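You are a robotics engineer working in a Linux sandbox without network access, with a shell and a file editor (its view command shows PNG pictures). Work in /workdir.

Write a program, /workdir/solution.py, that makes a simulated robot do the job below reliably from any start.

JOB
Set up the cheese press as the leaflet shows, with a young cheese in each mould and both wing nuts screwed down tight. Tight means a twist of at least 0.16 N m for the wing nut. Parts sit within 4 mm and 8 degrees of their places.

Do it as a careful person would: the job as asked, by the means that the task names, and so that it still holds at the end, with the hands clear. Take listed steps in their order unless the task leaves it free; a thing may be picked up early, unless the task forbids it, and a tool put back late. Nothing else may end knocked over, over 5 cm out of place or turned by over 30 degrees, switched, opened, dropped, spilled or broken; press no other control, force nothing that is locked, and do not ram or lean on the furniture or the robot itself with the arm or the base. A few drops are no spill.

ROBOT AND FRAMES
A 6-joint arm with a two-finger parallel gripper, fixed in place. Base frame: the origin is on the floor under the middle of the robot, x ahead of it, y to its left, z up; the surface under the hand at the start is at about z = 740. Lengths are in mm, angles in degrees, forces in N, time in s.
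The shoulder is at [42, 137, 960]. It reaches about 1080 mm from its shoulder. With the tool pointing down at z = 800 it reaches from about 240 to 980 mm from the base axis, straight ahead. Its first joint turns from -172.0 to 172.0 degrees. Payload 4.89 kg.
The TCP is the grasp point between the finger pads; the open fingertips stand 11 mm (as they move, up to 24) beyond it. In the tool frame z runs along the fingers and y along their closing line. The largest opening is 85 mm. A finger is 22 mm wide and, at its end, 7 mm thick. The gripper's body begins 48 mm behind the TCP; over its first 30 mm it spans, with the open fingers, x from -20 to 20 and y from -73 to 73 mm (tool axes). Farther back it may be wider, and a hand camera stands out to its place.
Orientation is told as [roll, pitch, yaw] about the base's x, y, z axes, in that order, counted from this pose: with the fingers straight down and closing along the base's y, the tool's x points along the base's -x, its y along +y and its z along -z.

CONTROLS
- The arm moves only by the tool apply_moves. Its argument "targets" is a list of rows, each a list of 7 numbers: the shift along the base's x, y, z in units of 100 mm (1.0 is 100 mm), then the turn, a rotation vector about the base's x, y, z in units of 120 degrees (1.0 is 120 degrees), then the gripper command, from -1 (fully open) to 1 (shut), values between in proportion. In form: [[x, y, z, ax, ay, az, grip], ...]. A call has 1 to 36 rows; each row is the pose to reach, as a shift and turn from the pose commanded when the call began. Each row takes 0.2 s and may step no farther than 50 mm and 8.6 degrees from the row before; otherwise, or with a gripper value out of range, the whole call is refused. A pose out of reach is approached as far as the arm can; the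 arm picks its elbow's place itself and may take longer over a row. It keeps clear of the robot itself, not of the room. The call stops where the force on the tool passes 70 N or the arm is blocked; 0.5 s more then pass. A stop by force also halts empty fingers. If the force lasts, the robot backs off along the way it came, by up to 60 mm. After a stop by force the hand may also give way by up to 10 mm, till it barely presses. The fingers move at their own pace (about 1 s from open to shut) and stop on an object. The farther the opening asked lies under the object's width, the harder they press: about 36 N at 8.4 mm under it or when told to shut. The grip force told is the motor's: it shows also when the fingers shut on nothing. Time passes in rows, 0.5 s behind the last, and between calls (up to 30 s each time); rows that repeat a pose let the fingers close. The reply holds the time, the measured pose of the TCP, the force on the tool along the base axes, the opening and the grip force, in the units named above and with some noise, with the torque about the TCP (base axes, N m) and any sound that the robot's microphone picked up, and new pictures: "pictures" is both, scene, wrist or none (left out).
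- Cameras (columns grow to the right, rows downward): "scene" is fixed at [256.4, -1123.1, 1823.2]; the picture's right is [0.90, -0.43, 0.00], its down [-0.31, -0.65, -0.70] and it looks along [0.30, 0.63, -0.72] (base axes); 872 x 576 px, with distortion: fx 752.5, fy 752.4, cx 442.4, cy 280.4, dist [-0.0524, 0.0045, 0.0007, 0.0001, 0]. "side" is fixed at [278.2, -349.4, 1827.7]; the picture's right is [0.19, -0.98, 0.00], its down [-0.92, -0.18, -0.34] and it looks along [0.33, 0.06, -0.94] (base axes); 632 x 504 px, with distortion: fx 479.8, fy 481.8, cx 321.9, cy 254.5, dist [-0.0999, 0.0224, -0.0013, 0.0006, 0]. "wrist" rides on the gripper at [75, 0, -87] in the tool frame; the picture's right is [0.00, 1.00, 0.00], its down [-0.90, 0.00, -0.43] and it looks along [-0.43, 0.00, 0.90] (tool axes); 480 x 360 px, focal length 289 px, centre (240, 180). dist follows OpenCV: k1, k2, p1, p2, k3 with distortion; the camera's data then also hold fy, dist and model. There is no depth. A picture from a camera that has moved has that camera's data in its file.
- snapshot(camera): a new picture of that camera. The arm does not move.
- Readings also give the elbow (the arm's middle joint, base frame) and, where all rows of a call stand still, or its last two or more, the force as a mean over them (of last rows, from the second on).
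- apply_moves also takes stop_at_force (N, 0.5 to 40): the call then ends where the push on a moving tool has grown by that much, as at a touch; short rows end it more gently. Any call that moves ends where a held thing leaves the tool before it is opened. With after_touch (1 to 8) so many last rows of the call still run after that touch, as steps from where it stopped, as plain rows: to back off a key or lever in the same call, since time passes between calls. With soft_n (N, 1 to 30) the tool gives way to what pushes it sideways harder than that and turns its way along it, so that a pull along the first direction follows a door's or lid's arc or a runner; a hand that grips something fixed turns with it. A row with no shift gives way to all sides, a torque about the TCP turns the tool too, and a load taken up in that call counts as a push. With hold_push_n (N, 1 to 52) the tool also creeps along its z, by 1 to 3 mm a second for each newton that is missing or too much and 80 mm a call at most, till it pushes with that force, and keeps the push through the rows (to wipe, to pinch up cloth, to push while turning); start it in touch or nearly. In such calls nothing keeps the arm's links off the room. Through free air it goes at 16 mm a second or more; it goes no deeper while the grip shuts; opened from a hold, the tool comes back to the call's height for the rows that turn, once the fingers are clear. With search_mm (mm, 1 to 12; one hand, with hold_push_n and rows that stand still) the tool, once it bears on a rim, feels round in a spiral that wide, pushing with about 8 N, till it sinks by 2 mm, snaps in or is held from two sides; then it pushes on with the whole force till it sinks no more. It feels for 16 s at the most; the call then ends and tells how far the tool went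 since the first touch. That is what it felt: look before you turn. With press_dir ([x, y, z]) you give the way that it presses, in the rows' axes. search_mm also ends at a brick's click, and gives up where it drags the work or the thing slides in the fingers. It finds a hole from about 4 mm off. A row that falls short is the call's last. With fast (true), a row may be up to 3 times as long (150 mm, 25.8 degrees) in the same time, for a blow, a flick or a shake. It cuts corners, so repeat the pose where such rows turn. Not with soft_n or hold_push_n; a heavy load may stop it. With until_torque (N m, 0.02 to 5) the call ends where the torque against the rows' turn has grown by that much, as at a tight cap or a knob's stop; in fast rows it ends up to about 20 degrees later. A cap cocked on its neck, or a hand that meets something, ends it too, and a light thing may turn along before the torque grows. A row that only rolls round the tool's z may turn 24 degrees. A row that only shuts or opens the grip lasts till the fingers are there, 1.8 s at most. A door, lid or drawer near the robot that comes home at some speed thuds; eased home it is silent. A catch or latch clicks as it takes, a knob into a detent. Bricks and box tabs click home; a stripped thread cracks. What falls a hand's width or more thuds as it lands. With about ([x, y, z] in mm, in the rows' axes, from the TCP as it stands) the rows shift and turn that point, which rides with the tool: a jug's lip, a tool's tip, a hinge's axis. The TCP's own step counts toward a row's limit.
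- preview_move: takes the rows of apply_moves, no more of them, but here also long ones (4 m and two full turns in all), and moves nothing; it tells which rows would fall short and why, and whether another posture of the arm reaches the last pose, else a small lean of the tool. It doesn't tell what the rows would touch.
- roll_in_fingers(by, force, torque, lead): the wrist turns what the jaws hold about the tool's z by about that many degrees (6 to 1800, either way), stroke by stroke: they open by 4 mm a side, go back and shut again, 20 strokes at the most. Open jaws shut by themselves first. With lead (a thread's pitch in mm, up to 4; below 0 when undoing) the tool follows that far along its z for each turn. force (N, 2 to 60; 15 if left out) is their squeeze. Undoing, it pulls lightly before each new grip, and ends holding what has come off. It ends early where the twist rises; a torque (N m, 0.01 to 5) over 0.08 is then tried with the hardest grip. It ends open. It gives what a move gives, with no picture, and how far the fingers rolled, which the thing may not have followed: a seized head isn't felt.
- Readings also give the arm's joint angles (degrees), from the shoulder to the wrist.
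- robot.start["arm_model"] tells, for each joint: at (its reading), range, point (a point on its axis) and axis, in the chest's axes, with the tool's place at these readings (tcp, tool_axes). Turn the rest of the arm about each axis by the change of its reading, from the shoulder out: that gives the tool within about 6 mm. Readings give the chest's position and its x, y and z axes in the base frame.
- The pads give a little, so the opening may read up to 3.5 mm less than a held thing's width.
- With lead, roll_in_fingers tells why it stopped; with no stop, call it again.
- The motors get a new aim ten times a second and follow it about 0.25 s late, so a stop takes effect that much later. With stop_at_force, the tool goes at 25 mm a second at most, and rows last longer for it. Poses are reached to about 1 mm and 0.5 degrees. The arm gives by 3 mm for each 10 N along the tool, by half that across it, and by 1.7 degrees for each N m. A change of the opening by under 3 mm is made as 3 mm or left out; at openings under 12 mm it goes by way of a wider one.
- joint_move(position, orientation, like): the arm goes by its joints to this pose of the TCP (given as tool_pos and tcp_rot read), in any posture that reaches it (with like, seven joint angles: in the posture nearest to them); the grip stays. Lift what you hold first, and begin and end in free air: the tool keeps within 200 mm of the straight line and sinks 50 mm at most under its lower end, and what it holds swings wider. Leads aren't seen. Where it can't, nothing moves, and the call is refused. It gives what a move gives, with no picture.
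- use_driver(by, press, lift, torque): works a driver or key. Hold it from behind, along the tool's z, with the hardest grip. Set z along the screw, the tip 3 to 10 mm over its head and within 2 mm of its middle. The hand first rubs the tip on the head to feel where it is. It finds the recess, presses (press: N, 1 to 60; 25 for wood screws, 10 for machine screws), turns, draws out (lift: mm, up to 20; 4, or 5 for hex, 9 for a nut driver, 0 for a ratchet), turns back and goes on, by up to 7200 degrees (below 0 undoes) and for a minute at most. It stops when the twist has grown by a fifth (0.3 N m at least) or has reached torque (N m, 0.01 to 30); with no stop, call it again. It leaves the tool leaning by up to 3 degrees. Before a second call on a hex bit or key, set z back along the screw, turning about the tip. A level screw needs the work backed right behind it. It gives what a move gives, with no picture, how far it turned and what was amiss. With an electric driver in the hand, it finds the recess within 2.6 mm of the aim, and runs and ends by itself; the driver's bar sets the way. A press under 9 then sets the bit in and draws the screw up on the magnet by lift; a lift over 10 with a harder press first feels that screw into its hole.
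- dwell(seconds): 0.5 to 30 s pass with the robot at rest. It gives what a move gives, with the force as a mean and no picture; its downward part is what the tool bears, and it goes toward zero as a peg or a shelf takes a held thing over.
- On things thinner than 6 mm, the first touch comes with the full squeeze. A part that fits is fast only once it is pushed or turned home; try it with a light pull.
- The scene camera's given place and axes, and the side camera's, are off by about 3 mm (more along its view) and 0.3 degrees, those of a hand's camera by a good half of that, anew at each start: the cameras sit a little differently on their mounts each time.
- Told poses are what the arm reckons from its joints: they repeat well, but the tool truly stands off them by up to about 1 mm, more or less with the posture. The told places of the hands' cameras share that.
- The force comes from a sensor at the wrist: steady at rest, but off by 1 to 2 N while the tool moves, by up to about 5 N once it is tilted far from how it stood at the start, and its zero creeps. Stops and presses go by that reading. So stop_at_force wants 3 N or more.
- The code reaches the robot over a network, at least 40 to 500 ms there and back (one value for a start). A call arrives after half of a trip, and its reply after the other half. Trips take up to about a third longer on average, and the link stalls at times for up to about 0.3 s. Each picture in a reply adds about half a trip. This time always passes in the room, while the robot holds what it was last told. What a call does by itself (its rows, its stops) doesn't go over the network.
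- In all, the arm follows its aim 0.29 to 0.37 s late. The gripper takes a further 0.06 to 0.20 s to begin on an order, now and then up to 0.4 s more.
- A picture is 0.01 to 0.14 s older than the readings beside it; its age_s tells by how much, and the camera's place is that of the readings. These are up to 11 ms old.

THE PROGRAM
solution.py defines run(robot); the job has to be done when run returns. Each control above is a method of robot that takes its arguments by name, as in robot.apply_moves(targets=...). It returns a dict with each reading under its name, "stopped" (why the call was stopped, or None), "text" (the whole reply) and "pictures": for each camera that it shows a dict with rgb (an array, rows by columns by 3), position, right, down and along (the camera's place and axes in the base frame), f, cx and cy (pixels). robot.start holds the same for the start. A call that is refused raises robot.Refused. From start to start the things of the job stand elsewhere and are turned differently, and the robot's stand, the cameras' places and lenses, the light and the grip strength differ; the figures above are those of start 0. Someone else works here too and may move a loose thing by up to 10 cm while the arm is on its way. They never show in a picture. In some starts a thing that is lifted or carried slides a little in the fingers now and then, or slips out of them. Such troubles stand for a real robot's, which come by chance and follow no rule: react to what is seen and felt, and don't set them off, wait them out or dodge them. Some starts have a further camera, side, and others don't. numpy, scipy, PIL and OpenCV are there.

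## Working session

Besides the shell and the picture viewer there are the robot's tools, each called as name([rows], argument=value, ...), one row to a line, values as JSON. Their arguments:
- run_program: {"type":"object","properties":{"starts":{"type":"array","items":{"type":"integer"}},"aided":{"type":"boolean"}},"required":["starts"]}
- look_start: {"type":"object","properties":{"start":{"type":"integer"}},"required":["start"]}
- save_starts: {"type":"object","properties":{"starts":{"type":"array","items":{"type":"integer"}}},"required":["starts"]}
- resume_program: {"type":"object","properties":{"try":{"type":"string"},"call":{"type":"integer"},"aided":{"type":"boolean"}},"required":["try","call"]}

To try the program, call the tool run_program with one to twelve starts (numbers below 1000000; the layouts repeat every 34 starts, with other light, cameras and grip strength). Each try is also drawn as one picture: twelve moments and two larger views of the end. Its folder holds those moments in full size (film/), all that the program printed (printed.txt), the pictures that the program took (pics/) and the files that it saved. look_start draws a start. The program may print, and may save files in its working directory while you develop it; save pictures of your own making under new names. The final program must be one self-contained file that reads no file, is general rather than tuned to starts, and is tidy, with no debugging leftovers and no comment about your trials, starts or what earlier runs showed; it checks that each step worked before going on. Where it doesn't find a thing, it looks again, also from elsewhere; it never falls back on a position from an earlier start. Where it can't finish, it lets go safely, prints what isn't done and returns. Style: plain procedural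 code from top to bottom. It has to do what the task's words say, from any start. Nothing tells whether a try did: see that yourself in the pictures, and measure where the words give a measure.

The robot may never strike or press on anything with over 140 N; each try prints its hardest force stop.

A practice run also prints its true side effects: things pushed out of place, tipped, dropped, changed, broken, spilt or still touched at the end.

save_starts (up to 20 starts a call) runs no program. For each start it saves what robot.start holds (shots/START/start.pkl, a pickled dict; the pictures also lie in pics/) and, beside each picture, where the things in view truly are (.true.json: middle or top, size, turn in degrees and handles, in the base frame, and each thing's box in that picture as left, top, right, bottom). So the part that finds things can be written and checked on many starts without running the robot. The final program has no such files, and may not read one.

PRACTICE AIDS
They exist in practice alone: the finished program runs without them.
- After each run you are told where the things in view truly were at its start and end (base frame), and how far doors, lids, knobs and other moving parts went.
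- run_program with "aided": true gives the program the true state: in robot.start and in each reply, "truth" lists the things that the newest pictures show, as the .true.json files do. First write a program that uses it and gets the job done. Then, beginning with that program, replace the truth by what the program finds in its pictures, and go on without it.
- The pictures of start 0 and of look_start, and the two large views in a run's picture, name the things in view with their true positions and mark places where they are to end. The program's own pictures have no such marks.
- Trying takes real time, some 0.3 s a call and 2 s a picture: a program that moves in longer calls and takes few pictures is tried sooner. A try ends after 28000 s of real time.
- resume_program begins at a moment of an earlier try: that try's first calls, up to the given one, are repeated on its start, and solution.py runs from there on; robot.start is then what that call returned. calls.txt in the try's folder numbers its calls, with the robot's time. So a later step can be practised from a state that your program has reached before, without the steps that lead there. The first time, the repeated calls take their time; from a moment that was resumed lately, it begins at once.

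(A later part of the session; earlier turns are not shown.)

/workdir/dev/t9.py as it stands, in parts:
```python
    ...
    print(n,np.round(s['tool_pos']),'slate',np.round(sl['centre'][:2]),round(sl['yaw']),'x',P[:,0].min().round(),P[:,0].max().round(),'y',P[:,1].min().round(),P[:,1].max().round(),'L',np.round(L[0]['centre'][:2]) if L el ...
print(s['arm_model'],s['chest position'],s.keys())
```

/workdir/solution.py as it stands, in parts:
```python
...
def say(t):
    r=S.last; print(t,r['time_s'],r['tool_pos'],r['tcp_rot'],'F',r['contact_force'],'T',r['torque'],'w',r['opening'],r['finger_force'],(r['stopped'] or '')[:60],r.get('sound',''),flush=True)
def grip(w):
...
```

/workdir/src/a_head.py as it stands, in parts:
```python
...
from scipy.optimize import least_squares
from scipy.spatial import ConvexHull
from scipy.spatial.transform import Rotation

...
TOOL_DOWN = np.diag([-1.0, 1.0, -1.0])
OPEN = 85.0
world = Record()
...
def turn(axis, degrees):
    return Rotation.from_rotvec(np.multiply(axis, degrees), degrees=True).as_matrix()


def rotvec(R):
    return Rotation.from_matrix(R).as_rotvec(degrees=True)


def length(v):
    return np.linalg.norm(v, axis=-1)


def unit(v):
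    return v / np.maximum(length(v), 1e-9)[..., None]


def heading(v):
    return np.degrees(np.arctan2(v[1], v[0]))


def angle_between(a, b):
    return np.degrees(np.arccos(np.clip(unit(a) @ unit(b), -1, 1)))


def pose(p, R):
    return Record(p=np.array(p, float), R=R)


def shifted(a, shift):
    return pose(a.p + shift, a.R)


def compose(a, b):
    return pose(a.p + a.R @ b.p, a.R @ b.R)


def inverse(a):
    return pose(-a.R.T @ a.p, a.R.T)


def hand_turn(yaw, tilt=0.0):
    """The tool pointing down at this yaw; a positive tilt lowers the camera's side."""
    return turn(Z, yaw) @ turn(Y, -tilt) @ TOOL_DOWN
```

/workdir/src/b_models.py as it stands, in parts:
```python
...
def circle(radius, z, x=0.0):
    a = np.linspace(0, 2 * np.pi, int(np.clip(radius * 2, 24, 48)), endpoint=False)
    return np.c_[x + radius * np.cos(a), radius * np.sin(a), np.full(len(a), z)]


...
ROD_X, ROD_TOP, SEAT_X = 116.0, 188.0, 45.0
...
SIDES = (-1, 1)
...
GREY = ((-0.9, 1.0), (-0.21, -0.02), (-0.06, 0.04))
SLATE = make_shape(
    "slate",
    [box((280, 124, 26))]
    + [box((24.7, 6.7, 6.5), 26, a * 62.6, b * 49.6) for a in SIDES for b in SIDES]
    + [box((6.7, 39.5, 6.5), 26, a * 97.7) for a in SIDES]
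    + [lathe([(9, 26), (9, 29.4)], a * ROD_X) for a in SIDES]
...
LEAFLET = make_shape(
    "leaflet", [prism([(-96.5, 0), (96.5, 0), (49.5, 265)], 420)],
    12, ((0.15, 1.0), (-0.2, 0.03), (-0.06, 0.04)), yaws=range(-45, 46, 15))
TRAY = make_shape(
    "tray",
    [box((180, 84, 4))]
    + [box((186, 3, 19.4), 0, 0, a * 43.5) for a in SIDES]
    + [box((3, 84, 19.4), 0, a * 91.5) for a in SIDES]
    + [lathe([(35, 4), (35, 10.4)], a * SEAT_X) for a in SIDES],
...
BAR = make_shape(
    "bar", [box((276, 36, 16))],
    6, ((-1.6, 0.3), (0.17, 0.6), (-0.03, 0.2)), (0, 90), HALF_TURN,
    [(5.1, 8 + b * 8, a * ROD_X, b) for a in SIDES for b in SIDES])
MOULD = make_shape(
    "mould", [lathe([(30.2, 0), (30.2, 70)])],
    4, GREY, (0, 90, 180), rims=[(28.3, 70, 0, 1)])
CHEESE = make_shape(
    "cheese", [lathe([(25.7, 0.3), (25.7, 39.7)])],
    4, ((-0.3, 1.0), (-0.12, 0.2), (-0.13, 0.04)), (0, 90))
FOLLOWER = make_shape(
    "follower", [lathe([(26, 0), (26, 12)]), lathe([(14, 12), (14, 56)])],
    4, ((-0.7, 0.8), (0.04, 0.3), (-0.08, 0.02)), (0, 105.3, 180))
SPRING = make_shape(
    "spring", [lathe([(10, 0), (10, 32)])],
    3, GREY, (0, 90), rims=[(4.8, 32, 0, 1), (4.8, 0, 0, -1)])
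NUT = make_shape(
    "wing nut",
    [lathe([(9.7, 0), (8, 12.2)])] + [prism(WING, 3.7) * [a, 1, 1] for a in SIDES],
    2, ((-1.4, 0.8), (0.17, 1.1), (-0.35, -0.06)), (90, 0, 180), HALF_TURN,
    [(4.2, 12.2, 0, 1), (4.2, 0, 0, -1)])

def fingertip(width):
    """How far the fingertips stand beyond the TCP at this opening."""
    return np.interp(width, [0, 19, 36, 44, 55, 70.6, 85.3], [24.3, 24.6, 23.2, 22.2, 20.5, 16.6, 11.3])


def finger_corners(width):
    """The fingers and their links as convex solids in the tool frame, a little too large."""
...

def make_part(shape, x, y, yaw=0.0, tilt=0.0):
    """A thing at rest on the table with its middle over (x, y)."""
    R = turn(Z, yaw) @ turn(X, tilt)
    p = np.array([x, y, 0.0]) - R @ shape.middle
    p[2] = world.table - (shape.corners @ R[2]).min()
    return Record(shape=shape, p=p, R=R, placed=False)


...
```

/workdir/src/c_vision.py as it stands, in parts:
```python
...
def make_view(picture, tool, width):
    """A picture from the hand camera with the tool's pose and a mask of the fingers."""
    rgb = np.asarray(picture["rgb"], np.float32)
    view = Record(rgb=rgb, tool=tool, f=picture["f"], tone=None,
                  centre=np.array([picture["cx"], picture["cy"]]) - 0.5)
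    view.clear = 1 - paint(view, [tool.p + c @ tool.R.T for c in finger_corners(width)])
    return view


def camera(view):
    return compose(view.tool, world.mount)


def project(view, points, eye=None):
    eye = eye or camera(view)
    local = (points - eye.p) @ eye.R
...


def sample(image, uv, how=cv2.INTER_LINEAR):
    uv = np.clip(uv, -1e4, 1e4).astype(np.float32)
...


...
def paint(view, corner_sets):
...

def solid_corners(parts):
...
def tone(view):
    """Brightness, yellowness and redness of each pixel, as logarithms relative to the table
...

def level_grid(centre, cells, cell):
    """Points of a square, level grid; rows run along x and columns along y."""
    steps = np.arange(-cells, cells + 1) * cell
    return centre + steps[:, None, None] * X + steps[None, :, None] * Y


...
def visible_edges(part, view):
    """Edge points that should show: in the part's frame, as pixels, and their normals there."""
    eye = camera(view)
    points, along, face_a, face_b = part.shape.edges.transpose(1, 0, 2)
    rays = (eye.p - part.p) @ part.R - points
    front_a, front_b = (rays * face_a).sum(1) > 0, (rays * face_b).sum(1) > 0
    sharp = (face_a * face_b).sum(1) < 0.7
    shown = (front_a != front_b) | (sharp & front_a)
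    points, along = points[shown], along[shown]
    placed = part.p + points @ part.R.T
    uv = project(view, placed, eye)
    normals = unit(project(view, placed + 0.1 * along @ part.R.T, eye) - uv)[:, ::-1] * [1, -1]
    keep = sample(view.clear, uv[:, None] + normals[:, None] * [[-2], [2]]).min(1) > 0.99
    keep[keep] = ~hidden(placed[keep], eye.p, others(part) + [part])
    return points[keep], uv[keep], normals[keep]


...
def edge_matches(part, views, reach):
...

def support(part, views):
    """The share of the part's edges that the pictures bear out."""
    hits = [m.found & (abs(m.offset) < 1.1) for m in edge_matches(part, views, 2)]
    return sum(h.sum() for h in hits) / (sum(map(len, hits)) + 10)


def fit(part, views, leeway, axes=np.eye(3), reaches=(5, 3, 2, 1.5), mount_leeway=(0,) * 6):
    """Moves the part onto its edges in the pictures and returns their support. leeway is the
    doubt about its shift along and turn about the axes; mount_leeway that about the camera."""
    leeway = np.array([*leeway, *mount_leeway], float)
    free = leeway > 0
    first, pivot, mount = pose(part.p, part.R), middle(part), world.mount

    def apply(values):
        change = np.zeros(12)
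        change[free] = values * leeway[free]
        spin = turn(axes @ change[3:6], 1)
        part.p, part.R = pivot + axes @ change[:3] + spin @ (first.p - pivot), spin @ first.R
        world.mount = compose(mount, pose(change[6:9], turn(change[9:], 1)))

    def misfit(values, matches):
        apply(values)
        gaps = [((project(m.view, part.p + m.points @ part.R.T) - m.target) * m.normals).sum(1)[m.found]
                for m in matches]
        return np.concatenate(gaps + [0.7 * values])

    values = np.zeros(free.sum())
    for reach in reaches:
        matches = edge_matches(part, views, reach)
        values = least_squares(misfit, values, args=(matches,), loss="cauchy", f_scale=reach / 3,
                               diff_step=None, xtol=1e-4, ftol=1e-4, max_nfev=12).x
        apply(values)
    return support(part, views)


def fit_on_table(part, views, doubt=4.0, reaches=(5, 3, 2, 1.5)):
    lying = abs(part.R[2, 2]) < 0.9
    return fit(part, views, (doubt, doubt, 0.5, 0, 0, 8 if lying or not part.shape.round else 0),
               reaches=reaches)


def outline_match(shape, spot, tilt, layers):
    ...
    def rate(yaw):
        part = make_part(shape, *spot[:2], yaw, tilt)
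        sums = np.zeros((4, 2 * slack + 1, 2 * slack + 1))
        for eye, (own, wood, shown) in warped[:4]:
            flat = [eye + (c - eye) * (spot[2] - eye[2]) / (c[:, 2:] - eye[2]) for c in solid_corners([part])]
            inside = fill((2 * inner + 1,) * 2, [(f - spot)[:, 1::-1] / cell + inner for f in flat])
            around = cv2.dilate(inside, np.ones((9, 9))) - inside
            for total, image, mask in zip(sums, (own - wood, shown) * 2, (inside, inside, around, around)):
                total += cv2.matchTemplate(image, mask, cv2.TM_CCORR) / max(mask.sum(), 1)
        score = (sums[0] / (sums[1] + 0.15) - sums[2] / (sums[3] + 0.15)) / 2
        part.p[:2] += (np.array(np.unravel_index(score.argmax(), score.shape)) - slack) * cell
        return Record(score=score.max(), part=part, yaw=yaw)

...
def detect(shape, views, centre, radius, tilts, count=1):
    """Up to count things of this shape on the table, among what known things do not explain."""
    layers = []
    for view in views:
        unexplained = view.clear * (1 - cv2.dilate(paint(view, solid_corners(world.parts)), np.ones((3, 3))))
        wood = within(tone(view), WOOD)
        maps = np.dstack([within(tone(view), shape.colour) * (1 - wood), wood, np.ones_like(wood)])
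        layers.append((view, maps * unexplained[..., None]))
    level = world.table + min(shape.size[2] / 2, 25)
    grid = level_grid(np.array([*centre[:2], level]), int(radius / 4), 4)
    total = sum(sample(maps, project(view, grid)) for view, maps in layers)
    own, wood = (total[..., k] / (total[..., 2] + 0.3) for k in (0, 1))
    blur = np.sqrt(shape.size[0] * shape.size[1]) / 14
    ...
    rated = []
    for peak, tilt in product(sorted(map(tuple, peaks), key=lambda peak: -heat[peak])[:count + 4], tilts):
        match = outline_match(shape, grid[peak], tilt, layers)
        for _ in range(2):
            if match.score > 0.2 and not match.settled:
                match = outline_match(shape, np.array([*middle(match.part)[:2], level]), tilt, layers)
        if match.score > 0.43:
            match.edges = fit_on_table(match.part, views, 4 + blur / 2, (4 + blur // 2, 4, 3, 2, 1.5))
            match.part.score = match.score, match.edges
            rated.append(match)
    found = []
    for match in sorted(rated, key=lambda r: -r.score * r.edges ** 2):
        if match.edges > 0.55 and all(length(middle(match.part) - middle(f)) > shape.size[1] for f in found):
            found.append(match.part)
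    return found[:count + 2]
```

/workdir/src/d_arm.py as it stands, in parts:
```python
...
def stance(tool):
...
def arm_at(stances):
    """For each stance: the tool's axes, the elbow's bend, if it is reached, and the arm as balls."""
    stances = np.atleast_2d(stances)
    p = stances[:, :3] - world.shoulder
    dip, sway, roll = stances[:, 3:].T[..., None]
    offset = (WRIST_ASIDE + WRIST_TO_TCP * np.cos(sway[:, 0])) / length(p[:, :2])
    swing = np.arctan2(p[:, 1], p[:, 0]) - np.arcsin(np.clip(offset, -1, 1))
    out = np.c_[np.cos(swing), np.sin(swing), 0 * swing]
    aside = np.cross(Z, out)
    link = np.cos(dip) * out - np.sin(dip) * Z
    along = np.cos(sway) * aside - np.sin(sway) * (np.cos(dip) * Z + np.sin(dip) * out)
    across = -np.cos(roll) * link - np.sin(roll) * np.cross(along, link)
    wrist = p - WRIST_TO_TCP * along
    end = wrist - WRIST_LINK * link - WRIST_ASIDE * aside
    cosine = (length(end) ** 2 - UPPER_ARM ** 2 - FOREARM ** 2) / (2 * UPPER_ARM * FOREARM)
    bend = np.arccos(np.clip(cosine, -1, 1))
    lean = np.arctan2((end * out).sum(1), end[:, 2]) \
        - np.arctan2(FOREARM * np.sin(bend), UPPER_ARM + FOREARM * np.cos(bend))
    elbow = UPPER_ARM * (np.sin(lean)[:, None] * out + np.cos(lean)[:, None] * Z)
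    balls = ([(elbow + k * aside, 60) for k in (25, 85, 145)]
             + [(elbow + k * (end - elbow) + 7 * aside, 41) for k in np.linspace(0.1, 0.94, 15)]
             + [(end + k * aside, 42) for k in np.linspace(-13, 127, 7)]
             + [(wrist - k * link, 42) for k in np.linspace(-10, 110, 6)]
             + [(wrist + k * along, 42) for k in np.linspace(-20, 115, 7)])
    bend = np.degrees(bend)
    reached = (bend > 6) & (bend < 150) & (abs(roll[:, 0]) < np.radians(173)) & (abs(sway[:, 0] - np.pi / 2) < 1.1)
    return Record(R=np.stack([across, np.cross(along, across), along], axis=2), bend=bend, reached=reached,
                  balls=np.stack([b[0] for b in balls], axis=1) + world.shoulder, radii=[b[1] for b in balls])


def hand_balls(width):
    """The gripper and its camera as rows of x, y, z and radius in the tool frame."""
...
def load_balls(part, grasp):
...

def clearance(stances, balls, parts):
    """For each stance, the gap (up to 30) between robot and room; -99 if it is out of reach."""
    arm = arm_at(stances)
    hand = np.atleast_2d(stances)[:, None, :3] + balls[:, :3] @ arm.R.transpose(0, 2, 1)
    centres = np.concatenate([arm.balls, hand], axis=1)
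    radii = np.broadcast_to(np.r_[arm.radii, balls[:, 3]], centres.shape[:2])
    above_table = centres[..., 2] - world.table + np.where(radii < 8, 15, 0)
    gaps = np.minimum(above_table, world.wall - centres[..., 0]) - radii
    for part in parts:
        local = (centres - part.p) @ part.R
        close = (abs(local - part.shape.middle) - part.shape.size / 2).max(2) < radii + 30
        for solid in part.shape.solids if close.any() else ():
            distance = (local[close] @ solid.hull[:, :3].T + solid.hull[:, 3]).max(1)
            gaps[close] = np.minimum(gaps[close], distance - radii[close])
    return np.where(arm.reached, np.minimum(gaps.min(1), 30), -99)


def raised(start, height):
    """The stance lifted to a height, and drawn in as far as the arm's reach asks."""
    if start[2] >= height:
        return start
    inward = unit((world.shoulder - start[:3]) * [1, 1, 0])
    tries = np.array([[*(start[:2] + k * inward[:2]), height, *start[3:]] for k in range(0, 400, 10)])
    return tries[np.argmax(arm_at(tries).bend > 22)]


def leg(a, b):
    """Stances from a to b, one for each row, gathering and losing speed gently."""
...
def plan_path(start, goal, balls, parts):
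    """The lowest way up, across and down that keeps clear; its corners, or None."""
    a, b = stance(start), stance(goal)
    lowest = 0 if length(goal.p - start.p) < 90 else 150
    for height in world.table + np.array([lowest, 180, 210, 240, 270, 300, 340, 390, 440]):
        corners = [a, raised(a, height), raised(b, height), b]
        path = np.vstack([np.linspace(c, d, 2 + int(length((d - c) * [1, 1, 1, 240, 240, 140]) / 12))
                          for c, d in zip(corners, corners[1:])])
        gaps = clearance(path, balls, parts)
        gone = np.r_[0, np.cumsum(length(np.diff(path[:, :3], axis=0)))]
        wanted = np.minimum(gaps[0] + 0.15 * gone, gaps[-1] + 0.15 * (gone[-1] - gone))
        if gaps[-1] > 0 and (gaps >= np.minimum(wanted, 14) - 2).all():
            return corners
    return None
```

```bash
cd /workdir && cp -r src /tmp/src_old && python3 - <<'E'
import re
def sub(f,a,b,n=1):
    s=open(f).read(); assert a in s,(f,a); open(f,'w').write(s.replace(a,b) if n==0 else s.replace(a,b,n))
f='src/a_head.py'
sub(f,'from scipy.spatial import ConvexHull\n','from scipy.spatial import ConvexHull\n')
sub(f,'''def hand_turn(yaw, tilt=0.0):
    """The tool pointing down at this yaw; a positive tilt lowers the camera's side."""
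    return turn(Z, yaw) @ turn(Y, -tilt) @ TOOL_DOWN
''','''def set_pose(thing, a):
    thing.p, thing.R = a.p.copy(), a.R


def hand_turn(yaw, tilt=0.0, lean=0.0):
    """The tool pointing down at this yaw; a positive tilt lowers the camera's side."""
    return turn(Z, yaw) @ turn(Y, -tilt) @ turn(X, lean) @ TOOL_DOWN


def stood_up(R):
    """These axes after the shortest turn that makes their z upright."""
    return turn(unit(np.cross(R[:, 2], Z)), angle_between(R[:, 2], Z)) @ R
''')
f='src/b_models.py'
sub(f,'4, GREY, (0, 90, 180), rims','4, GREY, (0, 90), rims')
s=open(f).read(); i=s.index('def make_part')
open(f,'w').write(s[:i]+'''def make_part(shape, spot, R):
    """A thing at rest on the table with its middle over the spot."""
    p = np.array([spot[0], spot[1], 0.0]) - R @ shape.middle
    p[2] = world.table - (shape.corners @ R[2]).min()
    return Record(shape=shape, p=p, R=R, known=True, placed=False)


def middle(part):
    return part.p + part.R @ part.shape.middle


def upright(part):
    return part.R[2, 2] > 0.95


def others(part=None):
    """The things whose places are known, but for this one."""
    return [other for other in world.parts if other.known and other is not part]


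''')
f='src/c_vision.py'
sub(f,'''    """A picture from the hand camera with the tool's pose and a mask of the fingers."""''','''    """A picture from the hand camera with the tool's pose, and masks of what the fingers
    (past_fingers) and the held thing (clear) leave in sight."""''')
sub(f,'''    view.clear = 1 - paint(view, [tool.p + c @ tool.R.T for c in finger_corners(width)])
''','''    view.past_fingers = 1 - paint(view, [tool.p + c @ tool.R.T for c in finger_corners(width)])
    load = paint(view, solid_corners([world.held] if world.held else []))
    view.clear = view.past_fingers * (1 - cv2.dilate(load, np.ones((5, 5))))
''')
sub(f,'''    keep = sample(view.clear, uv[:, None] + normals[:, None] * [[-2], [2]]).min(1) > 0.99
''','''    mask = view.past_fingers if part is world.held else view.clear
    keep = sample(mask, uv[:, None] + normals[:, None] * [[-2], [2]]).min(1) > 0.99
''')
sub(f,'''def support(part, views):
    """The share of the part's edges that the pictures bear out."""
    hits = [m.found & (abs(m.offset) < 1.1) for m in edge_matches(part, views, 2)]
    return sum(h.sum() for h in hits) / (sum(map(len, hits)) + 10)
''','''def support(part, views, unseen=0.0):
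    """The share of the part's edges that the pictures bear out; unseen if they hardly show it."""
    hits = [m.found & (abs(m.offset) < 1.1) for m in edge_matches(part, views, 2)]
    return (sum(h.sum() for h in hits) + 10 * unseen) / (sum(map(len, hits)) + 10)
''')
sub(f,'''                               diff_step=None, xtol''','''                               xtol''')
sub(f,'''    lying = abs(part.R[2, 2]) < 0.9
    return fit(part, views, (doubt, doubt, 0.5, 0, 0, 8 if lying or not part.shape.round else 0),
               reaches=reaches)
''','''    spin = 0 if part.shape.round and abs(part.R[2, 2]) > 0.9 else 8
    return fit(part, views, (doubt, doubt, 0.2, 0, 0, spin), reaches=reaches)
''')
sub(f,'part = make_part(shape, *spot[:2], yaw, tilt)','part = make_part(shape, spot, turn(Z, yaw) @ turn(X, tilt))')
sub(f,'solid_corners(world.parts)','solid_corners(others())')
sub(f,'            match.part.score = match.score, match.edges\n','')
sub(f,'found[:count + 2]','found[:count]')
f='src/d_arm.py'
s=open(f).read(); i=s.index('def clearance'); j=s.index('def raised')
open(f,'w').write(s[:i]+'''def distance_to(parts, points, limit):
    """How far each point is from the nearest of the parts, up to a limit."""
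    distances = np.full(points.shape[:-1], float(limit))
    for part in parts:
        local = (points - part.p) @ part.R
        close = (abs(local - part.shape.middle) - part.shape.size / 2).max(-1) < limit
        for solid in part.shape.solids if close.any() else ():
            outside = (local[close] @ solid.hull[:, :3].T + solid.hull[:, 3]).max(1)
            distances[close] = np.minimum(distances[close], outside)
    return distances


def clearance(stances, balls, parts):
    """For each stance, the gap (up to 30) between robot and room; -99 if it is out of reach."""
    arm = arm_at(stances)
    hand = stances[:, None, :3] + balls[:, :3] @ arm.R.transpose(0, 2, 1)
    centres = np.concatenate([arm.balls, hand], axis=1)
    radii = np.r_[arm.radii, balls[:, 3]]
    above_table = centres[..., 2] - world.table + np.where(radii < 8, 15, 0)
    room = np.minimum(above_table, world.wall - centres[..., 0])
    gaps = np.minimum(room, distance_to(parts, centres, 75)) - radii
    return np.where(arm.reached, np.minimum(gaps.min(1), 30), -99)


'''+s[j:])
sub(f,'''    stances = np.atleast_2d(stances)
''','')
sub(f,'''gaps = np.minimum(room, distance_to(parts, centres, 75)) - radii''','''gaps = np.minimum(room, distance_to(parts, centres, 90)) - radii''')
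sub(f,'np.minimum(wanted, 14)','np.minimum(wanted, 18)')
E
cat > src/e_grips.py <<'E'
# ---------------------------------------------------------------- choosing grips and places
# For each shape: how deep between the fingers it is held, how much wider they open, how far
# they are told to shut, and its holds as (point, closing direction, width, cost).

GRIPS = {
    "tray": (6.5, 17, 0, [((0, side * 44.3, 13), Y, 3, 0) for side in SIDES]),
    "mould": (13, 14, 55, [((0, 0, 58), None, 60.4, 0)]),
    "cheese": (8.5, 14, 48.8, [((0, 0, 32.5), None, 51, 0)]),
    "follower": (10, 16, 0, [((0, 0, 46), None, 28, 0)]),
    "bar": (6, 9, 0, [((0, 0, 9), Y, 36, 0), ((0, 0, 8), Z, 16, 0)]
            + [((side * x, 0, 9), Y, 36, x / 3) for side in SIDES for x in (40, 80, 120)]),
    "spring": (9, 14, 14, [((0, 0, 23), None, 20, 0)]),
    "wing nut": (8, 12, 0, [((0, 0, 17.7), X, 44, 0), ((0, 0, 9), Z, 19, 25)]),
}
HOVER = 65.0


def grips(part, tilts, leans=(0,), yaw_step=10):
    """The ways to take the part with the tool at these tilts and the fingers about level."""
    depth, extra, shut, holds = GRIPS[part.shape.name]
    for point, direction, width, cost in holds:
        if direction is not None:
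            closing = part.R @ direction
            yaws = heading(closing) + np.array([-90, 90]) if abs(closing[2]) < 0.5 else []
        elif abs(part.R[2, 2]) < 0.9:
            yaws = heading(part.R[:, 2]) + np.array([0, 180])
        else:
            yaws = heading(part.p - world.shoulder) + np.arange(0, 360, yaw_step)
        for yaw, tilt, lean in product(yaws, tilts, leans):
            R, sine = hand_turn(yaw, tilt, lean), np.sin(np.radians(tilt))
            beyond = fingertip(width) - (depth if abs(tilt) < 40 else min(depth, 7))
            p = part.p + part.R @ point - R @ [6 * sine, 0, beyond]
            lowest = p[2] + R[2, 2] * fingertip(width) - 11 * abs(sine) - abs(R[2, 1]) * (width + extra + 14) / 2
            p[2] += max(0, world.table + 2 - lowest)
            yield Record(tool=pose(p, R), point=np.array(point), width=width, opening=width + extra,
                         shut=shut, cost=cost + 0.4 * abs(tilt) + 3 * abs(lean), tilt=tilt)


def pose_costs(tools, balls, parts):
    """What speaks against coming straight down to each pose; infinite where it cannot be done."""
    stances = np.array([stance(tool) for tool in tools])
    gaps, bends = np.full(len(tools), 30.0), np.full(len(tools), 180.0)
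    for height in (0, HOVER, HOVER / 2):
        lifted = stances + [0, 0, height, 0, 0, 0]
        arm = arm_at(lifted)
        gaps[~arm.reached], bends = 0, np.minimum(bends, arm.bend)
        hopeful = gaps > 1.5
        gaps[hopeful] = np.minimum(gaps[hopeful], clearance(lifted[hopeful], balls, parts))
    costs = 150 / (abs(gaps) + 2) + 0.6 * np.maximum(0, 35 - bends) + 2 * abs(stances[:, 5] - stance(world.aim)[5])
    return np.where(gaps > 1.5, costs, np.inf)


def best_grip(part, options):
    options = list(options)
    costs = np.array([grip.cost for grip in options], float)
    for opening in {grip.opening for grip in options}:
        group = [k for k, grip in enumerate(options) if grip.opening == opening]
        costs[group] += pose_costs([options[k].tool for k in group], hand_balls(opening), others(part))
    return options[costs.argmin()] if np.isfinite(costs).any() else None


def plain_grip(part):
    """The grip from straight above with which an upright part goes onto the press."""
    return best_grip(part, (g for g in grips(part, [0]) if g.cost == 0 and upright(part)))


def quarter_turned(part, grip):
    """The part's axes after the wrist has stood it up, or laid it down if it is on its head."""
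    if part.R[2, 2] < -0.9:
        return turn(grip.tool.R[:, 1], 90 * np.sign(grip.tilt)) @ part.R
    return stood_up(part.R)


def righting_grip(part):
    """A grip from which the wrist can stand the part up, with the camera clear of the table."""
    options = []
    for grip in grips(part, (-60, -55, 30, 35)):
        after = quarter_turned(part, grip) @ part.R.T @ grip.tool.R
        if abs(after[2, 1]) < 0.4 and -62 < np.degrees(np.arctan2(-after[2, 0], -after[2, 2])) < 37:
            options.append(grip)
    return best_grip(part, options)


def next_grip(part):
    return plain_grip(part) if upright(part) else righting_grip(part)


def fetching_grip(part):
    """Any grip that reaches the part, be it far away or hemmed in."""
    if part.shape.round and upright(part):
        return best_grip(part, grips(part, range(-64, 37, 4), yaw_step=4))
    return best_grip(part, grips(part, range(-64, 37, 4), leans=(0, -5, 5, -10, 10)))


def free_place(part, R):
    """Where to set the held part down, turned like R but for its yaw, so that it is easy to
    take again: a pose on the stretch of table over which the parts were found."""
    spots = level_grid(world.slate.p + 20 * Z, 20, 25).reshape(-1, 3)
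    spots = spots[(spots[:, :2] @ world.area[:, :2].T + world.area[:, 2]).max(1) < -15]
    room = distance_to(others(part), spots, 110)
    far = np.maximum(0, abs(length((spots - world.shoulder)[:, :2]) - 600) - 130)
    ranking = 0.06 * length(spots - part.p) + 0.3 * far - room
    balls = np.vstack([hand_balls(world.grip.opening), load_balls(part, world.grasp) + [0, 0, 0, 2.5]])
    for limit, spot in product((22, 45), spots[np.argsort(ranking)[:60]]):
        places = [make_part(part.shape, spot, turn(Z, yaw) @ R) for yaw in range(0, 360, 15)]
        costs = pose_costs([compose(place, inverse(world.grasp)) for place in places], balls, others(part))
        for k in np.argsort(costs)[:4]:
            if costs[k] < limit and next_grip(places[k]):
                return places[k]
    raise RuntimeError(f"no free place for the {part.shape.name}")


E
cat > src/f_moves.py <<'E'
# ---------------------------------------------------------------- moving and looking
# world.aim is the pose last commanded, world.tool the pose last measured.

def note(reading):
    """Keeps what the robot tells. What it holds rides along."""
    world.reading, world.width = reading, reading["opening"]
    R = Rotation.from_euler("xyz", reading["tcp_rot"], degrees=True).as_matrix()
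    world.tool = pose(reading["tool_pos"], R @ TOOL_DOWN)
    if world.held:
        set_pose(world.held, compose(world.tool, world.grasp))


def send(steps, **options):
    """One call, its rows given as (shift, turn) from the aim. True if it ran to its end."""
    grip = 1 - 2 * min(world.opening, OPEN) / OPEN
    note(world.robot.apply_moves(
        targets=[[*map(float, (*shift / 100, *spin / 120, grip))] for shift, spin in steps], **options))
    shift, spin = steps[-1]
    world.aim = pose(world.aim.p + shift, turn(spin, 1) @ world.aim.R)
    if world.reading["stopped"] or "hold_push_n" in options:
        world.aim = world.tool
    return not world.reading["stopped"]


def follow(poses, **options):
    """Runs the tool through the poses, a row for each. True if nothing stopped it."""
    while poses:
        steps = [(a.p - world.aim.p, rotvec(a.R @ world.aim.R.T)) for a in poses[:36]]
        count = next((k for k, (_, spin) in enumerate(steps) if length(spin) > 168), len(steps))
        if not send(steps[:count], **options):
            return False
        poses = poses[count:]
    return True


def set_grip(opening):
    world.opening = opening
    send([(0 * Z, 0 * Z)] * 2)


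def holds():
    return world.reading["finger_force"] > 1.5 and -min(4, world.grip.width / 2) < world.width - world.grip.width < 4


def check_load():
    if world.held and not holds():
        lost, world.held = world.held, None
        lost.known, world.focus = False, middle(lost)
        raise RuntimeError(f"the {lost.shape.name} has left the fingers")


def go_by(corners):
    stances = np.vstack([np.vstack([leg(a, b), b]) for a, b in zip(corners, corners[1:]) if a is not b])
    arrived = follow([pose(s[:3], R) for s, R in zip(stances, arm_at(stances).R)])
    check_load()
    if not arrived:
        raise RuntimeError(f"the arm was held up ({world.reading['stopped']})")


def rise(height=HOVER):
    """Straight up, as far as the arm reaches."""
    tries = stance(world.aim) + np.linspace(height, 0, 12)[:, None] * [0, 0, 1, 0, 0, 0]
    go_by([tries[-1], tries[arm_at(tries).reached.argmax()]])


def find_way(goal):
    balls = hand_balls(max(world.width, world.opening))
    if world.held:
        balls = np.vstack([balls, load_balls(world.held, world.grasp)])
    return plan_path(world.aim, goal, balls, others(world.held))


def travel(goal):
    corners = find_way(goal)
    if corners is None:
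        raise RuntimeError("no free way for the arm")
    go_by(corners)
    drift = rotvec(world.tool.R @ world.aim.R.T)
    world.aim = pose(world.aim.p + 0.3 * (world.tool.p - world.aim.p), turn(drift, 0.3) @ world.aim.R)


def lower(point, marks, force=4):
    """Straight down to the point, slowly near the marked heights, till the first touch.
    Returns how far above the point it ended."""
    heights = [world.aim.p[2]] * 2
    while heights[-1] > point[2]:
        near = any(abs(heights[-1] - mark - 2) < 6 for mark in marks)
        heights.append(max(point[2], heights[-1] - (1.4 if near else 4.8)))
    follow([pose([*point[:2], z], world.aim.R) for z in heights], stop_at_force=force)
    check_load()
    return world.tool.p[2] - point[2]


def look():
    return make_view(world.robot.snapshot(camera="wrist")["pictures"]["wrist"], world.tool, world.width)


def look_from(point, yaws, distance):
    """Pictures of the point from about these sides, as far as the arm can get there."""
    views = []
    for yaw in yaws:
        for swivel, tilt, farther in product((0, -25, 25), (0, 15, 30), (0, 50, 110)):
            R = hand_turn(yaw + swivel, tilt)
            sight = turn(Y, 5) @ world.mount.R[:, 2]
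            tool = pose(point - R @ (world.mount.p + (distance + farther) * sight), R)
            if np.isfinite(pose_costs([tool], hand_balls(OPEN), others(world.held))[0]) and find_way(tool):
                travel(tool)
                views.append(look())
                break
    return views


def look_around(point, spread, distance):
    """Pictures of the point from the robot's side and from left and right, the nearest first."""
    swivels = np.array([-spread, 0, spread]) * (1 if stance(world.aim)[5] > 0 else -1)
    return look_from(point, heading(point - world.shoulder) + swivels, distance)


E
cat > src/g_stock.py <<'E'
# ---------------------------------------------------------------- finding the things

def overview(spots, swivel=0):
    """Pictures from high above these places on the table."""
    views = []
    for spot in spots:
        reach = np.array([*spot, world.table + 390]) - world.shoulder
        reach[:2] *= min(1, 785 / length(reach[:2]))
        travel(pose(world.shoulder + reach, hand_turn(swivel)))
        views.append(look())
    return views


def survey(swivel):
    """Pictures of the whole table, in two rows about the press."""
    centre = world.slate.p[1] if world.slate.known else world.aim.p[1] / 2
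    spots = [(420, -290), (420, 0), (420, 290), (680, 270), (680, 0), (680, -270)]
    return overview([(x - abs(swivel), centre + y) for x, y in spots], swivel)


def missing():
    return [part for part in world.parts if not part.known]


def move_press(before):
    """What sits on the slate goes where the slate has gone."""
    if world.slate.R[:, 0] @ before.R[:, 0] < 0:
        world.slate.R = world.slate.R @ turn(Z, 180)
    for part in world.parts:
        if part.placed:
            set_pose(part, compose(world.slate, compose(inverse(before), part)))


def take_stock(views, centre, radius, toppled):
    """Forgets the things that the pictures contradict and looks for all that are missing."""
    before = pose(world.slate.p, world.slate.R)
    for part in others(world.held):
        if not part.placed and part.shape is not LEAFLET and support(part, views, unseen=1) < 0.5:
            part.known = fit_on_table(part, views) > 0.55
    for shape in SHAPES:
        wanted = [part for part in missing() if part.shape is shape]
        tilts = shape.rests if toppled else shape.rests[:1]
        for part, found in zip(wanted, detect(shape, views, centre, radius, tilts, len(wanted)) if wanted else ()):
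            set_pose(part, found)
            part.known = True
    move_press(before)


def search_table(views=()):
    """Surveys the table, again from other sides while something is missing. The leaflet is
    only in the way, so the job can do without it."""
    for swivel in (0, 30, -30):
        views = list(views[-6:]) + survey(swivel)
        if world.wood is None:
            world.wood = table_colour(views)
        for toppled in (False, True):
            if missing():
                take_stock(views, np.array([700, world.aim.p[1] + 270]), 800, toppled)
        if not missing():
            break
    names = [part.shape.name for part in missing() if part.shape is not LEAFLET]
    if names:
        raise RuntimeError("not found: " + ", ".join(names))
    return views


def find_everything():
    """Finds the slate, then the parts about it, and notes how far the table reaches at least."""
    glance = overview([(400, world.aim.p[1] / 2)])
    for found in detect(SLATE, glance, np.array([700, world.aim.p[1]]), 600, [0]):
        set_pose(world.slate, found)
        world.slate.known = True
    search_table()
    corners = np.vstack(solid_corners(others()))
    world.wall = corners[:, 0].max() + 25
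    world.area = ConvexHull([part.p[:2] for part in others() if part.shape is not LEAFLET]).equations


def feel_height():
    """Touches the slate between its rods, which tells the height of the table."""
    point = world.slate.p + (26 + fingertip(0)) * Z
    tools = [pose(point, hand_turn(heading(world.slate.R[:, 0]) + side * 90)) for side in SIDES]
    world.opening = 0
    travel(shifted(tools[pose_costs(tools, hand_balls(0), others()).argmin()], HOVER * Z))
    if fit_on_table(world.slate, [look()]) < 0.5:
        raise RuntimeError("the slate is not where it was")
    change = lower(point - 12 * Z, [point[2]]) - 12
    touched = world.reading["stopped"]
    rise()
    if not touched:
        raise RuntimeError("the slate was not felt")
    world.table += change
    for part in world.parts:
        part.p[2] += change


def gauge_rods():
    """Measures the rods from several sides, and with them how the camera sits on the hand."""
    slate, before = world.slate, pose(world.slate.p, world.slate.R)
    world.opening, world.focus = OPEN, slate.p
    tips = [slate.p + slate.R @ [side * ROD_X, 0, ROD_TOP - 25] for side in SIDES]
    views = [view for tip in tips for view in look_around(tip, 100, 195)]
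    slate.R, slate.p[2] = stood_up(slate.R), world.table
    fit_on_table(slate, views)
    if fit(slate, views, (2, 2, 0, 0.15, 0.15, 1), mount_leeway=(1.5, 1.5, 1.5, 0.3, 0.3, 0.3)) < 0.5:
        raise RuntimeError("the slate is not where it was")
    move_press(before)


E
python3 - <<'E'
def sub(f,a,b,n=1):
    s=open(f).read(); assert a in s,(f,a); open(f,'w').write(s.replace(a,b,n))
sub('/workdir/src/c_vision.py','''def level_grid(''','''def table_colour(views):
    for view in views:
        tone(view)
        view.tone = None
    return np.median([view.wood for view in views], axis=0)


def level_grid(''')
sub('/workdir/src/b_models.py','''

def fingertip(''','''SHAPES = [SLATE, LEAFLET, TRAY, BAR, MOULD, FOLLOWER, CHEESE, SPRING, NUT]


def fingertip(''')
E
cat > src/h_handling.py <<'E'
# ---------------------------------------------------------------- taking and putting

def confirm(part, views, doubt=4.0):
    """Refines the place of a part that is in view."""
    trial = pose(part.p, part.R)
    if fit_on_table(part, views, doubt, (8, 5, 3, 2, 1.5)) < 0.5:
        set_pose(part, trial)
        raise RuntimeError(f"the {part.shape.name} is not where it was")


def see_grasp(view, leeway):
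    """Refines how the held part sits in the fingers, and returns the picture's support."""
    seen = fit(world.held, [view], leeway, world.tool.R, (3, 2, 1.5) if max(leeway) < 2 else (16, 10, 6, 3, 2, 1.5))
    world.grasp = compose(inverse(world.tool), world.held)
    return seen


def check_grasp(view):
    """Notices if the held part has slid or swung in the fingers."""
    part, grasp = world.held, world.grasp
    kept = support(part, [view])
    if kept < world.grasp_support - 0.06:
        tries = [(kept, grasp)]
        for drop in (0, 4, 8):
            set_pose(part, shifted(compose(world.tool, grasp), -drop * Z))
            tries.append((see_grasp(view, (3, 0.2, 3, 0.3, 5, 1)), world.grasp))
        world.grasp_support, world.grasp = max(tries, key=lambda t: t[0])
        set_pose(part, compose(world.tool, world.grasp))


def squeeze(part, grip):
    """Shuts the fingers on the part; on a cheese just so far that they carry it."""
    opening = grip.shut
    set_grip(opening)
    while part.shape is CHEESE and world.reading["finger_force"] < 3 and opening > grip.shut - 3:
        opening -= np.clip((4.5 - world.reading["finger_force"]) / 3.3, 0.4, 0.8)
        set_grip(opening + 6)
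        set_grip(opening)


def take(part, grip):
    """Comes down on the part by sight and grips it."""
    if grip is None:
        raise RuntimeError(f"no way to grip the {part.shape.name}")
    world.focus, world.grip, world.opening = middle(part), grip, grip.opening
    hold = compose(inverse(part), grip.tool)
    views = []
    if part.shape is BAR:
        across = heading(part.R[:, 0]) + 90
        views = look_from(middle(part), [across if np.cos(np.radians(across)) > 0 else across + 180], 230)
    travel(shifted(grip.tool, HOVER * Z))
    confirm(part, views + [look()])
    goal = compose(part, hold)
    if not np.isfinite(pose_costs([goal], hand_balls(grip.opening - 2), others(part))[0]):
        raise RuntimeError(f"no room to grip the {part.shape.name}")
    travel(shifted(goal, 45 * Z))
    if lower(goal.p, [goal.p[2] - 4], force=5) > 2.5:
        raise RuntimeError(f"the fingers met something at the {part.shape.name}")
    before = middle(part)
    confirm(part, views + [look()], doubt=1.5)
    if length(middle(part) - before) > 3:
        raise RuntimeError(f"the {part.shape.name} has shifted")
    squeeze(part, grip)
    if not holds():
        raise RuntimeError(f"the {part.shape.name} was not gripped")
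    world.held, world.grasp = part, compose(inverse(world.tool), part)
    world.grasp.p[1] -= (world.grasp.p + world.grasp.R @ grip.point)[1]
    set_pose(part, compose(world.tool, world.grasp))
    world.grasp_support = see_grasp(look(), (0.2 if part.shape is BAR else 1, 0.5, 0.1, 0.2, 0.3, 1))
    rise(30)


def tool_for(place):
    """The tool's pose that brings the held part to a place."""
    return compose(place, inverse(world.grasp))


def bring_over(place, height):
    """Carries the held part to so high above a place, and looks how it then sits in the fingers."""
    travel(shifted(tool_for(place), (height + 25) * Z))
    world.focus, view = place.p, look()
    check_grasp(view)
    return view


def let_go():
    world.held = None
    set_grip(world.grip.opening)
    rise()


def put_down(R):
    """Sets the held part down at a free place, turned like R but for its yaw."""
    part = world.held
    place = free_place(part, R)
    bring_over(place, 0)
    goal = tool_for(place)
    travel(shifted(goal, 15 * Z))
    if lower(goal.p - 1.2 * Z, [goal.p[2]]) > 5:
        raise RuntimeError(f"something is in the way of the {part.shape.name}")
    let_go()
    set_pose(part, place)
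    confirm(part, [look()])


def make_ready(part):
    """Fetches the part nearer and stands it up, till it can be taken from straight above."""
    for _ in range(5):
        if plain_grip(part):
            return
        grip = None if upright(part) else righting_grip(part)
        R = quarter_turned(part, grip) if grip else part.R
        take(part, grip or fetching_grip(part))
        put_down(R)
    raise RuntimeError(f"the {part.shape.name} cannot be made ready")


E
cat > src/i_press.py <<'E'
# ---------------------------------------------------------------- building the press
# For each shape: the heights of its underside, over that of the thing it goes on, at which
# it comes to rest and at which it enters.

SEATS = {"tray": (26, 32.5), "mould": (4, 10.4), "cheese": (4, 70), "follower": (44, 70),
         "bar": (130, ROD_TOP), "spring": (146, ROD_TOP), "wing nut": (186.5, ROD_TOP)}
NUT_SEATED, PITCH = 178.0, 1.45
TIGHT = 0.25


def seat_point(part, base, offset):
    """Where the part's underside comes to rest, and how far above that it enters."""
    rest, entry = SEATS[part.shape.name]
    return base.p + base.R @ [offset, 0, rest], entry - rest


def seat_turn(part, base, offset):
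    """Of the turns in which the held part fits, the one that suits the arm best."""
    point, _ = seat_point(part, base, offset)
    if part.shape is NUT:
        return stood_up(hand_turn(heading(point - world.shoulder) + 90) @ world.grasp.R)
    if part.shape.round:
        turns = [turn(Z, yaw) @ stood_up(part.R) for yaw in range(0, 360, 10)]
    else:
        turns = [turn(Z, heading(base.R[:, 0]) + yaw) for yaw in (0, 180)]
    sunk = 45 * Z * (part.shape is CHEESE)
    costs = pose_costs([tool_for(pose(point + sunk, R)) for R in turns], hand_balls(world.grip.opening),
                       [other for other in others(part) if other is not base or base.shape is not MOULD])
    if not np.isfinite(costs).any():
        raise RuntimeError(f"no room to put the {part.shape.name} in")
    return turns[costs.argmin()]


def check_base(base, view):
    if support(world.slate, [view], unseen=1) < 0.35:
        raise RuntimeError("the slate is not where it was")
    if base is not world.slate:
        fit(base, [view], (0.4, 0.4, 0, 0, 0, 0 if base.shape.round else 0.2), reaches=(2, 1.5))


def insert(part, base, offset, R):
    """Lowers the held part into its seat, feeling for the way in if it lands on a rim.
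    Returns whether it got there."""
    point, entry = seat_point(part, base, offset)
    check_base(base, bring_over(pose(point, R), entry))
    point, entry = seat_point(part, base, offset)
    travel(shifted(tool_for(pose(point, R)), (entry + 12) * Z))
    goal = point - world.tool.R @ world.grasp.p
    marks = [goal[2], goal[2] + entry]
    if base.shape is MOULD:
        goal[2] = max(goal[2], base.p[2] + 72 + fingertip(world.grip.width))
    if lower(goal, marks) > 2.5 and part.shape is not CHEESE:
        send([(0 * Z, 0 * Z)] * 5, hold_push_n=3, search_mm=3)
        check_load()
    return world.tool.p[2] - goal[2] < 2.5


def spin(degrees, step, sink=0.0, **options):
    """Turns the tool about the upright, clockwise if below 0. True if nothing stopped it."""
    count = int(np.ceil(abs(degrees) / step))
    return send([(-sink * k / count * Z, degrees * k / count * Z) for k in range(1, count + 1)], **options)


def start_thread():
    """Turns the held nut on under a light push, and tries with a light pull if it has taken."""
    spin(-240, 20, hold_push_n=3)
    follow([shifted(world.aim, -0.0 * Z)] * 2)
    height, pushing = world.tool.p[2], world.reading["contact_force"][2]
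    follow([shifted(world.aim, 2.5 * Z)] * 3)
    taken = world.tool.p[2] - height < 1.2 and world.reading["contact_force"][2] < pushing - 2
    follow([shifted(world.aim, -2.5 * Z)])
    check_load()
    return taken


def cheese_shows(mould, view):
    """Whether the inside of the mould is yellower than its wall."""
    away = unit((mould.p - camera(view).p) * [1, 1, 0])
    inside, wall = (np.median(sample(tone(view), project(view, mould.p + points[None]))[0], axis=0) for points in
                    (circle(6, 44) + 8 * away, circle(3, 45) * [0.3, 0.3, 1] - 30 * away))
    return inside[1] > wall[1] + 0.03


def check_seated(part, base, offset):
    """Looks whether the part sits in its place, and notes where exactly."""
    point, _ = seat_point(part, base, offset)
    view = look()
    if part.shape is CHEESE:
        part.p = point
        seated = cheese_shows(base, view)
    else:
        views = [view] + (look_from(point, [heading(point - world.shoulder)], 200) if part.shape is TRAY else [])
        seen = fit(part, views, (1.5, 1.5, 1.5, 1, 1, 0 if part.shape.round else 2))
        seated = seen > 0.4 and length(part.p - point) < 3.5 and angle_between(part.R[:, 2], Z) < 6
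        if seated and part.shape in (TRAY, MOULD):
            part.p[2], part.R = point[2], stood_up(part.R)
            fit(part, views, (1.5, 1.5, 0, 0, 0, 0 if part.shape.round else 1), reaches=(3, 2, 1.5))
    if not seated:
        raise RuntimeError(f"the {part.shape.name} does not sit in its place")
    part.placed = True


def put_in(part, base, offset):
    """One step of the leaflet: the part goes onto the base, so far along it from its middle."""
    make_ready(part)
    take(part, plain_grip(part))
    for _ in range(3):
        if insert(part, base, offset, seat_turn(part, base, offset)) and (part.shape is not NUT or start_thread()):
            let_go()
            return check_seated(part, base, offset)
        rise(max(20, base.p[2] + SEATS[part.shape.name][1] + 15 - part.p[2]))
    raise RuntimeError(f"the {part.shape.name} does not go in")


def twist():
    """The torque against turning clockwise, as the middle one of three readings."""
    readings = []
    for _ in range(3):
        note(world.robot.dwell(seconds=0.5))
        readings.append(world.reading["torque"][2])
    return float(np.median(readings))


def turn_nut(nut, degrees, step, **options):
    """Turns the gripped nut clockwise, following its thread. True if the torque stayed low."""
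    before = world.tool.R
    free = spin(-degrees, step, PITCH * degrees / 360, **options)
    turned = (30 - heading((world.tool.R @ before.T)[:, 0])) % 360 - 30
    nut.R = turn(Z, -turned) @ nut.R
    nut.p[2] = max(nut.p[2] - PITCH * turned / 360, world.slate.p[2] + NUT_SEATED)
    return free


def screw_down(nut):
    """Grips the nut by its hub and runs it down by half turns, then tightens it by degrees."""
    world.focus = nut.p
    world.grip = Record(width=18, opening=55)
    world.opening = world.grip.opening
    reach = (fingertip(18) + 4) * Z
    tools = [pose(nut.p + reach, hand_turn(heading(nut.R[:, 0]) + yaw)) for yaw in (0, 180)]
    tool = min(tools, key=lambda t: abs(stance(t)[5] + 1.4))
    travel(shifted(tool, 45 * Z))
    if lower(tool.p, [], force=5) > 2.5:
        raise RuntimeError("the fingers met something at the wing nut")
    for _ in range(24):
        idle = world.reading["torque"][2]
        set_grip(0)
        if not holds():
            raise RuntimeError("the wing nut was not gripped")
        room = 140 - np.degrees(stance(world.aim)[5])
        if not turn_nut(nut, min(180, room), 8, until_torque=0.11):
            for _ in range(10):
                torque = twist() - idle
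                if torque >= TIGHT:
                    let_go()
                    return check_screwed_down(nut, torque)
                turn_nut(nut, 3, 3)
        set_grip(world.grip.opening)
        back = np.clip(np.degrees(stance(world.aim)[5]) + 170, 0, 359) // 180 * 180
        if back:
            spin(back, 23)
    raise RuntimeError("the wing nut does not get tight")


def check_screwed_down(nut, torque):
    views = look_around(nut.p + 8 * Z, 60, 180)
    fit(nut, views, (0.5, 0.5, 3, 0, 0, 20), reaches=(10, 6, 3, 2, 1.5))
    gap = nut.p[2] - world.slate.p[2] - NUT_SEATED
    if gap > 3:
        raise RuntimeError(f"the wing nut is stuck {gap:.0f} mm above its spring")
    print(f"wing nut tightened to {torque:.2f} N m")


E
cat > src/j_run.py <<'E'
# ---------------------------------------------------------------- the job

def recover():
    """After a mishap: gets clear, looks where things are now, and puts down what is held."""
    if not world.held:
        set_grip(max(world.grip.opening, world.width))
    rise()
    if not world.held:
        world.opening = OPEN
    if world.area is not None:
        spot = np.array([*world.focus[:2], world.table + 20])
        take_stock(look_around(spot, 60, 340), spot, 260, toppled=True)
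        if any(part.shape is not LEAFLET for part in missing()):
            search_table()
    if world.held:
        put_down(stood_up(world.held.R) if upright(world.held) else world.held.R)


def insist(action, *arguments):
    """Does one step, and tries it anew after each mishap."""
    for attempt in range(6):
        try:
            if attempt:
                recover()
            return action(*arguments)
        except RuntimeError as error:
            print(f"Trouble: {error}.")
    raise RuntimeError("too many mishaps")


def withdraw():
    """Sets down what is still held and takes the hand up and away."""
    if world.held:
        try:
            put_down(world.held.R)
        except RuntimeError:
            pass
    if world.held:
        lower(world.aim.p - (middle(world.held)[2] - world.table) * Z, [])
    let_go()
    overview([(420, world.aim.p[1] / 2)])


def begin(robot):
    start = robot.start
    world.robot, world.held, world.wood, world.area = robot, None, None, None
    note(start)
    world.aim, world.focus, world.opening = world.tool, world.tool.p, OPEN
    world.grip = Record(width=OPEN, opening=OPEN)
    world.shoulder = np.add(start["chest position"], start["arm_model"]["point"][0])
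    world.table, world.wall = 740.0, np.inf
    picture = start["pictures"]["wrist"]
    eye = pose(picture["position"], np.transpose([picture[axis] for axis in ("right", "down", "along")]))
    world.mount = compose(inverse(world.tool), eye)
    world.mount.R = Rotation.from_matrix(world.mount.R).as_matrix()
    world.parts = [make_part(shape, 0 * Z, np.eye(3)) for shape in SHAPES + SHAPES[4:]]
    for part in world.parts:
        part.known = False
    world.slate = world.parts[0]


def run(robot):
    begin(robot)
    slate = world.slate
    (tray,), moulds, cheeses, followers, (bar,), springs, nuts = (
        [part for part in world.parts if part.shape is shape]
        for shape in (TRAY, MOULD, CHEESE, FOLLOWER, BAR, SPRING, NUT))
    steps = [("find the parts", find_everything), ("feel the slate", feel_height), ("measure the rods", gauge_rods)]
    steps += [(f"bring a {part.shape.name} within reach", make_ready, part) for part in world.parts[2:]]
    steps += [("put the tray on the slate", put_in, tray, slate, 0)]
    steps += [("stand a mould in the tray", put_in, m, tray, side * SEAT_X) for m, side in zip(moulds, SIDES)]
    steps += [("put a cheese in a mould", put_in, c, m, 0) for c, m in zip(cheeses, moulds)]
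    steps += [("set a follower on a cheese", put_in, f, m, 0) for f, m in zip(followers, moulds)]
    steps += [("measure the rods", gauge_rods), ("lay the bar on the followers", put_in, bar, slate, 0)]
    steps += [("slip a spring over a rod", put_in, s, slate, side * ROD_X) for s, side in zip(springs, SIDES)]
    steps += [("start a wing nut on a rod", put_in, n, slate, side * ROD_X) for n, side in zip(nuts, SIDES)]
    steps += [("screw a wing nut down tight", screw_down, nut) for nut in nuts]
    try:
        while steps:
            insist(*steps[0][1:])
            steps.pop(0)
        print("The press is set up.")
    except (RuntimeError, robot.Refused) as error:
        print(f"Gave up: {error}. Not done: {'; '.join(step[0] for step in steps)}.")
    try:
        withdraw()
    except (RuntimeError, robot.Refused) as error:
        print(f"The hand could not withdraw: {error}.")
E
```

```text
(no output)
```

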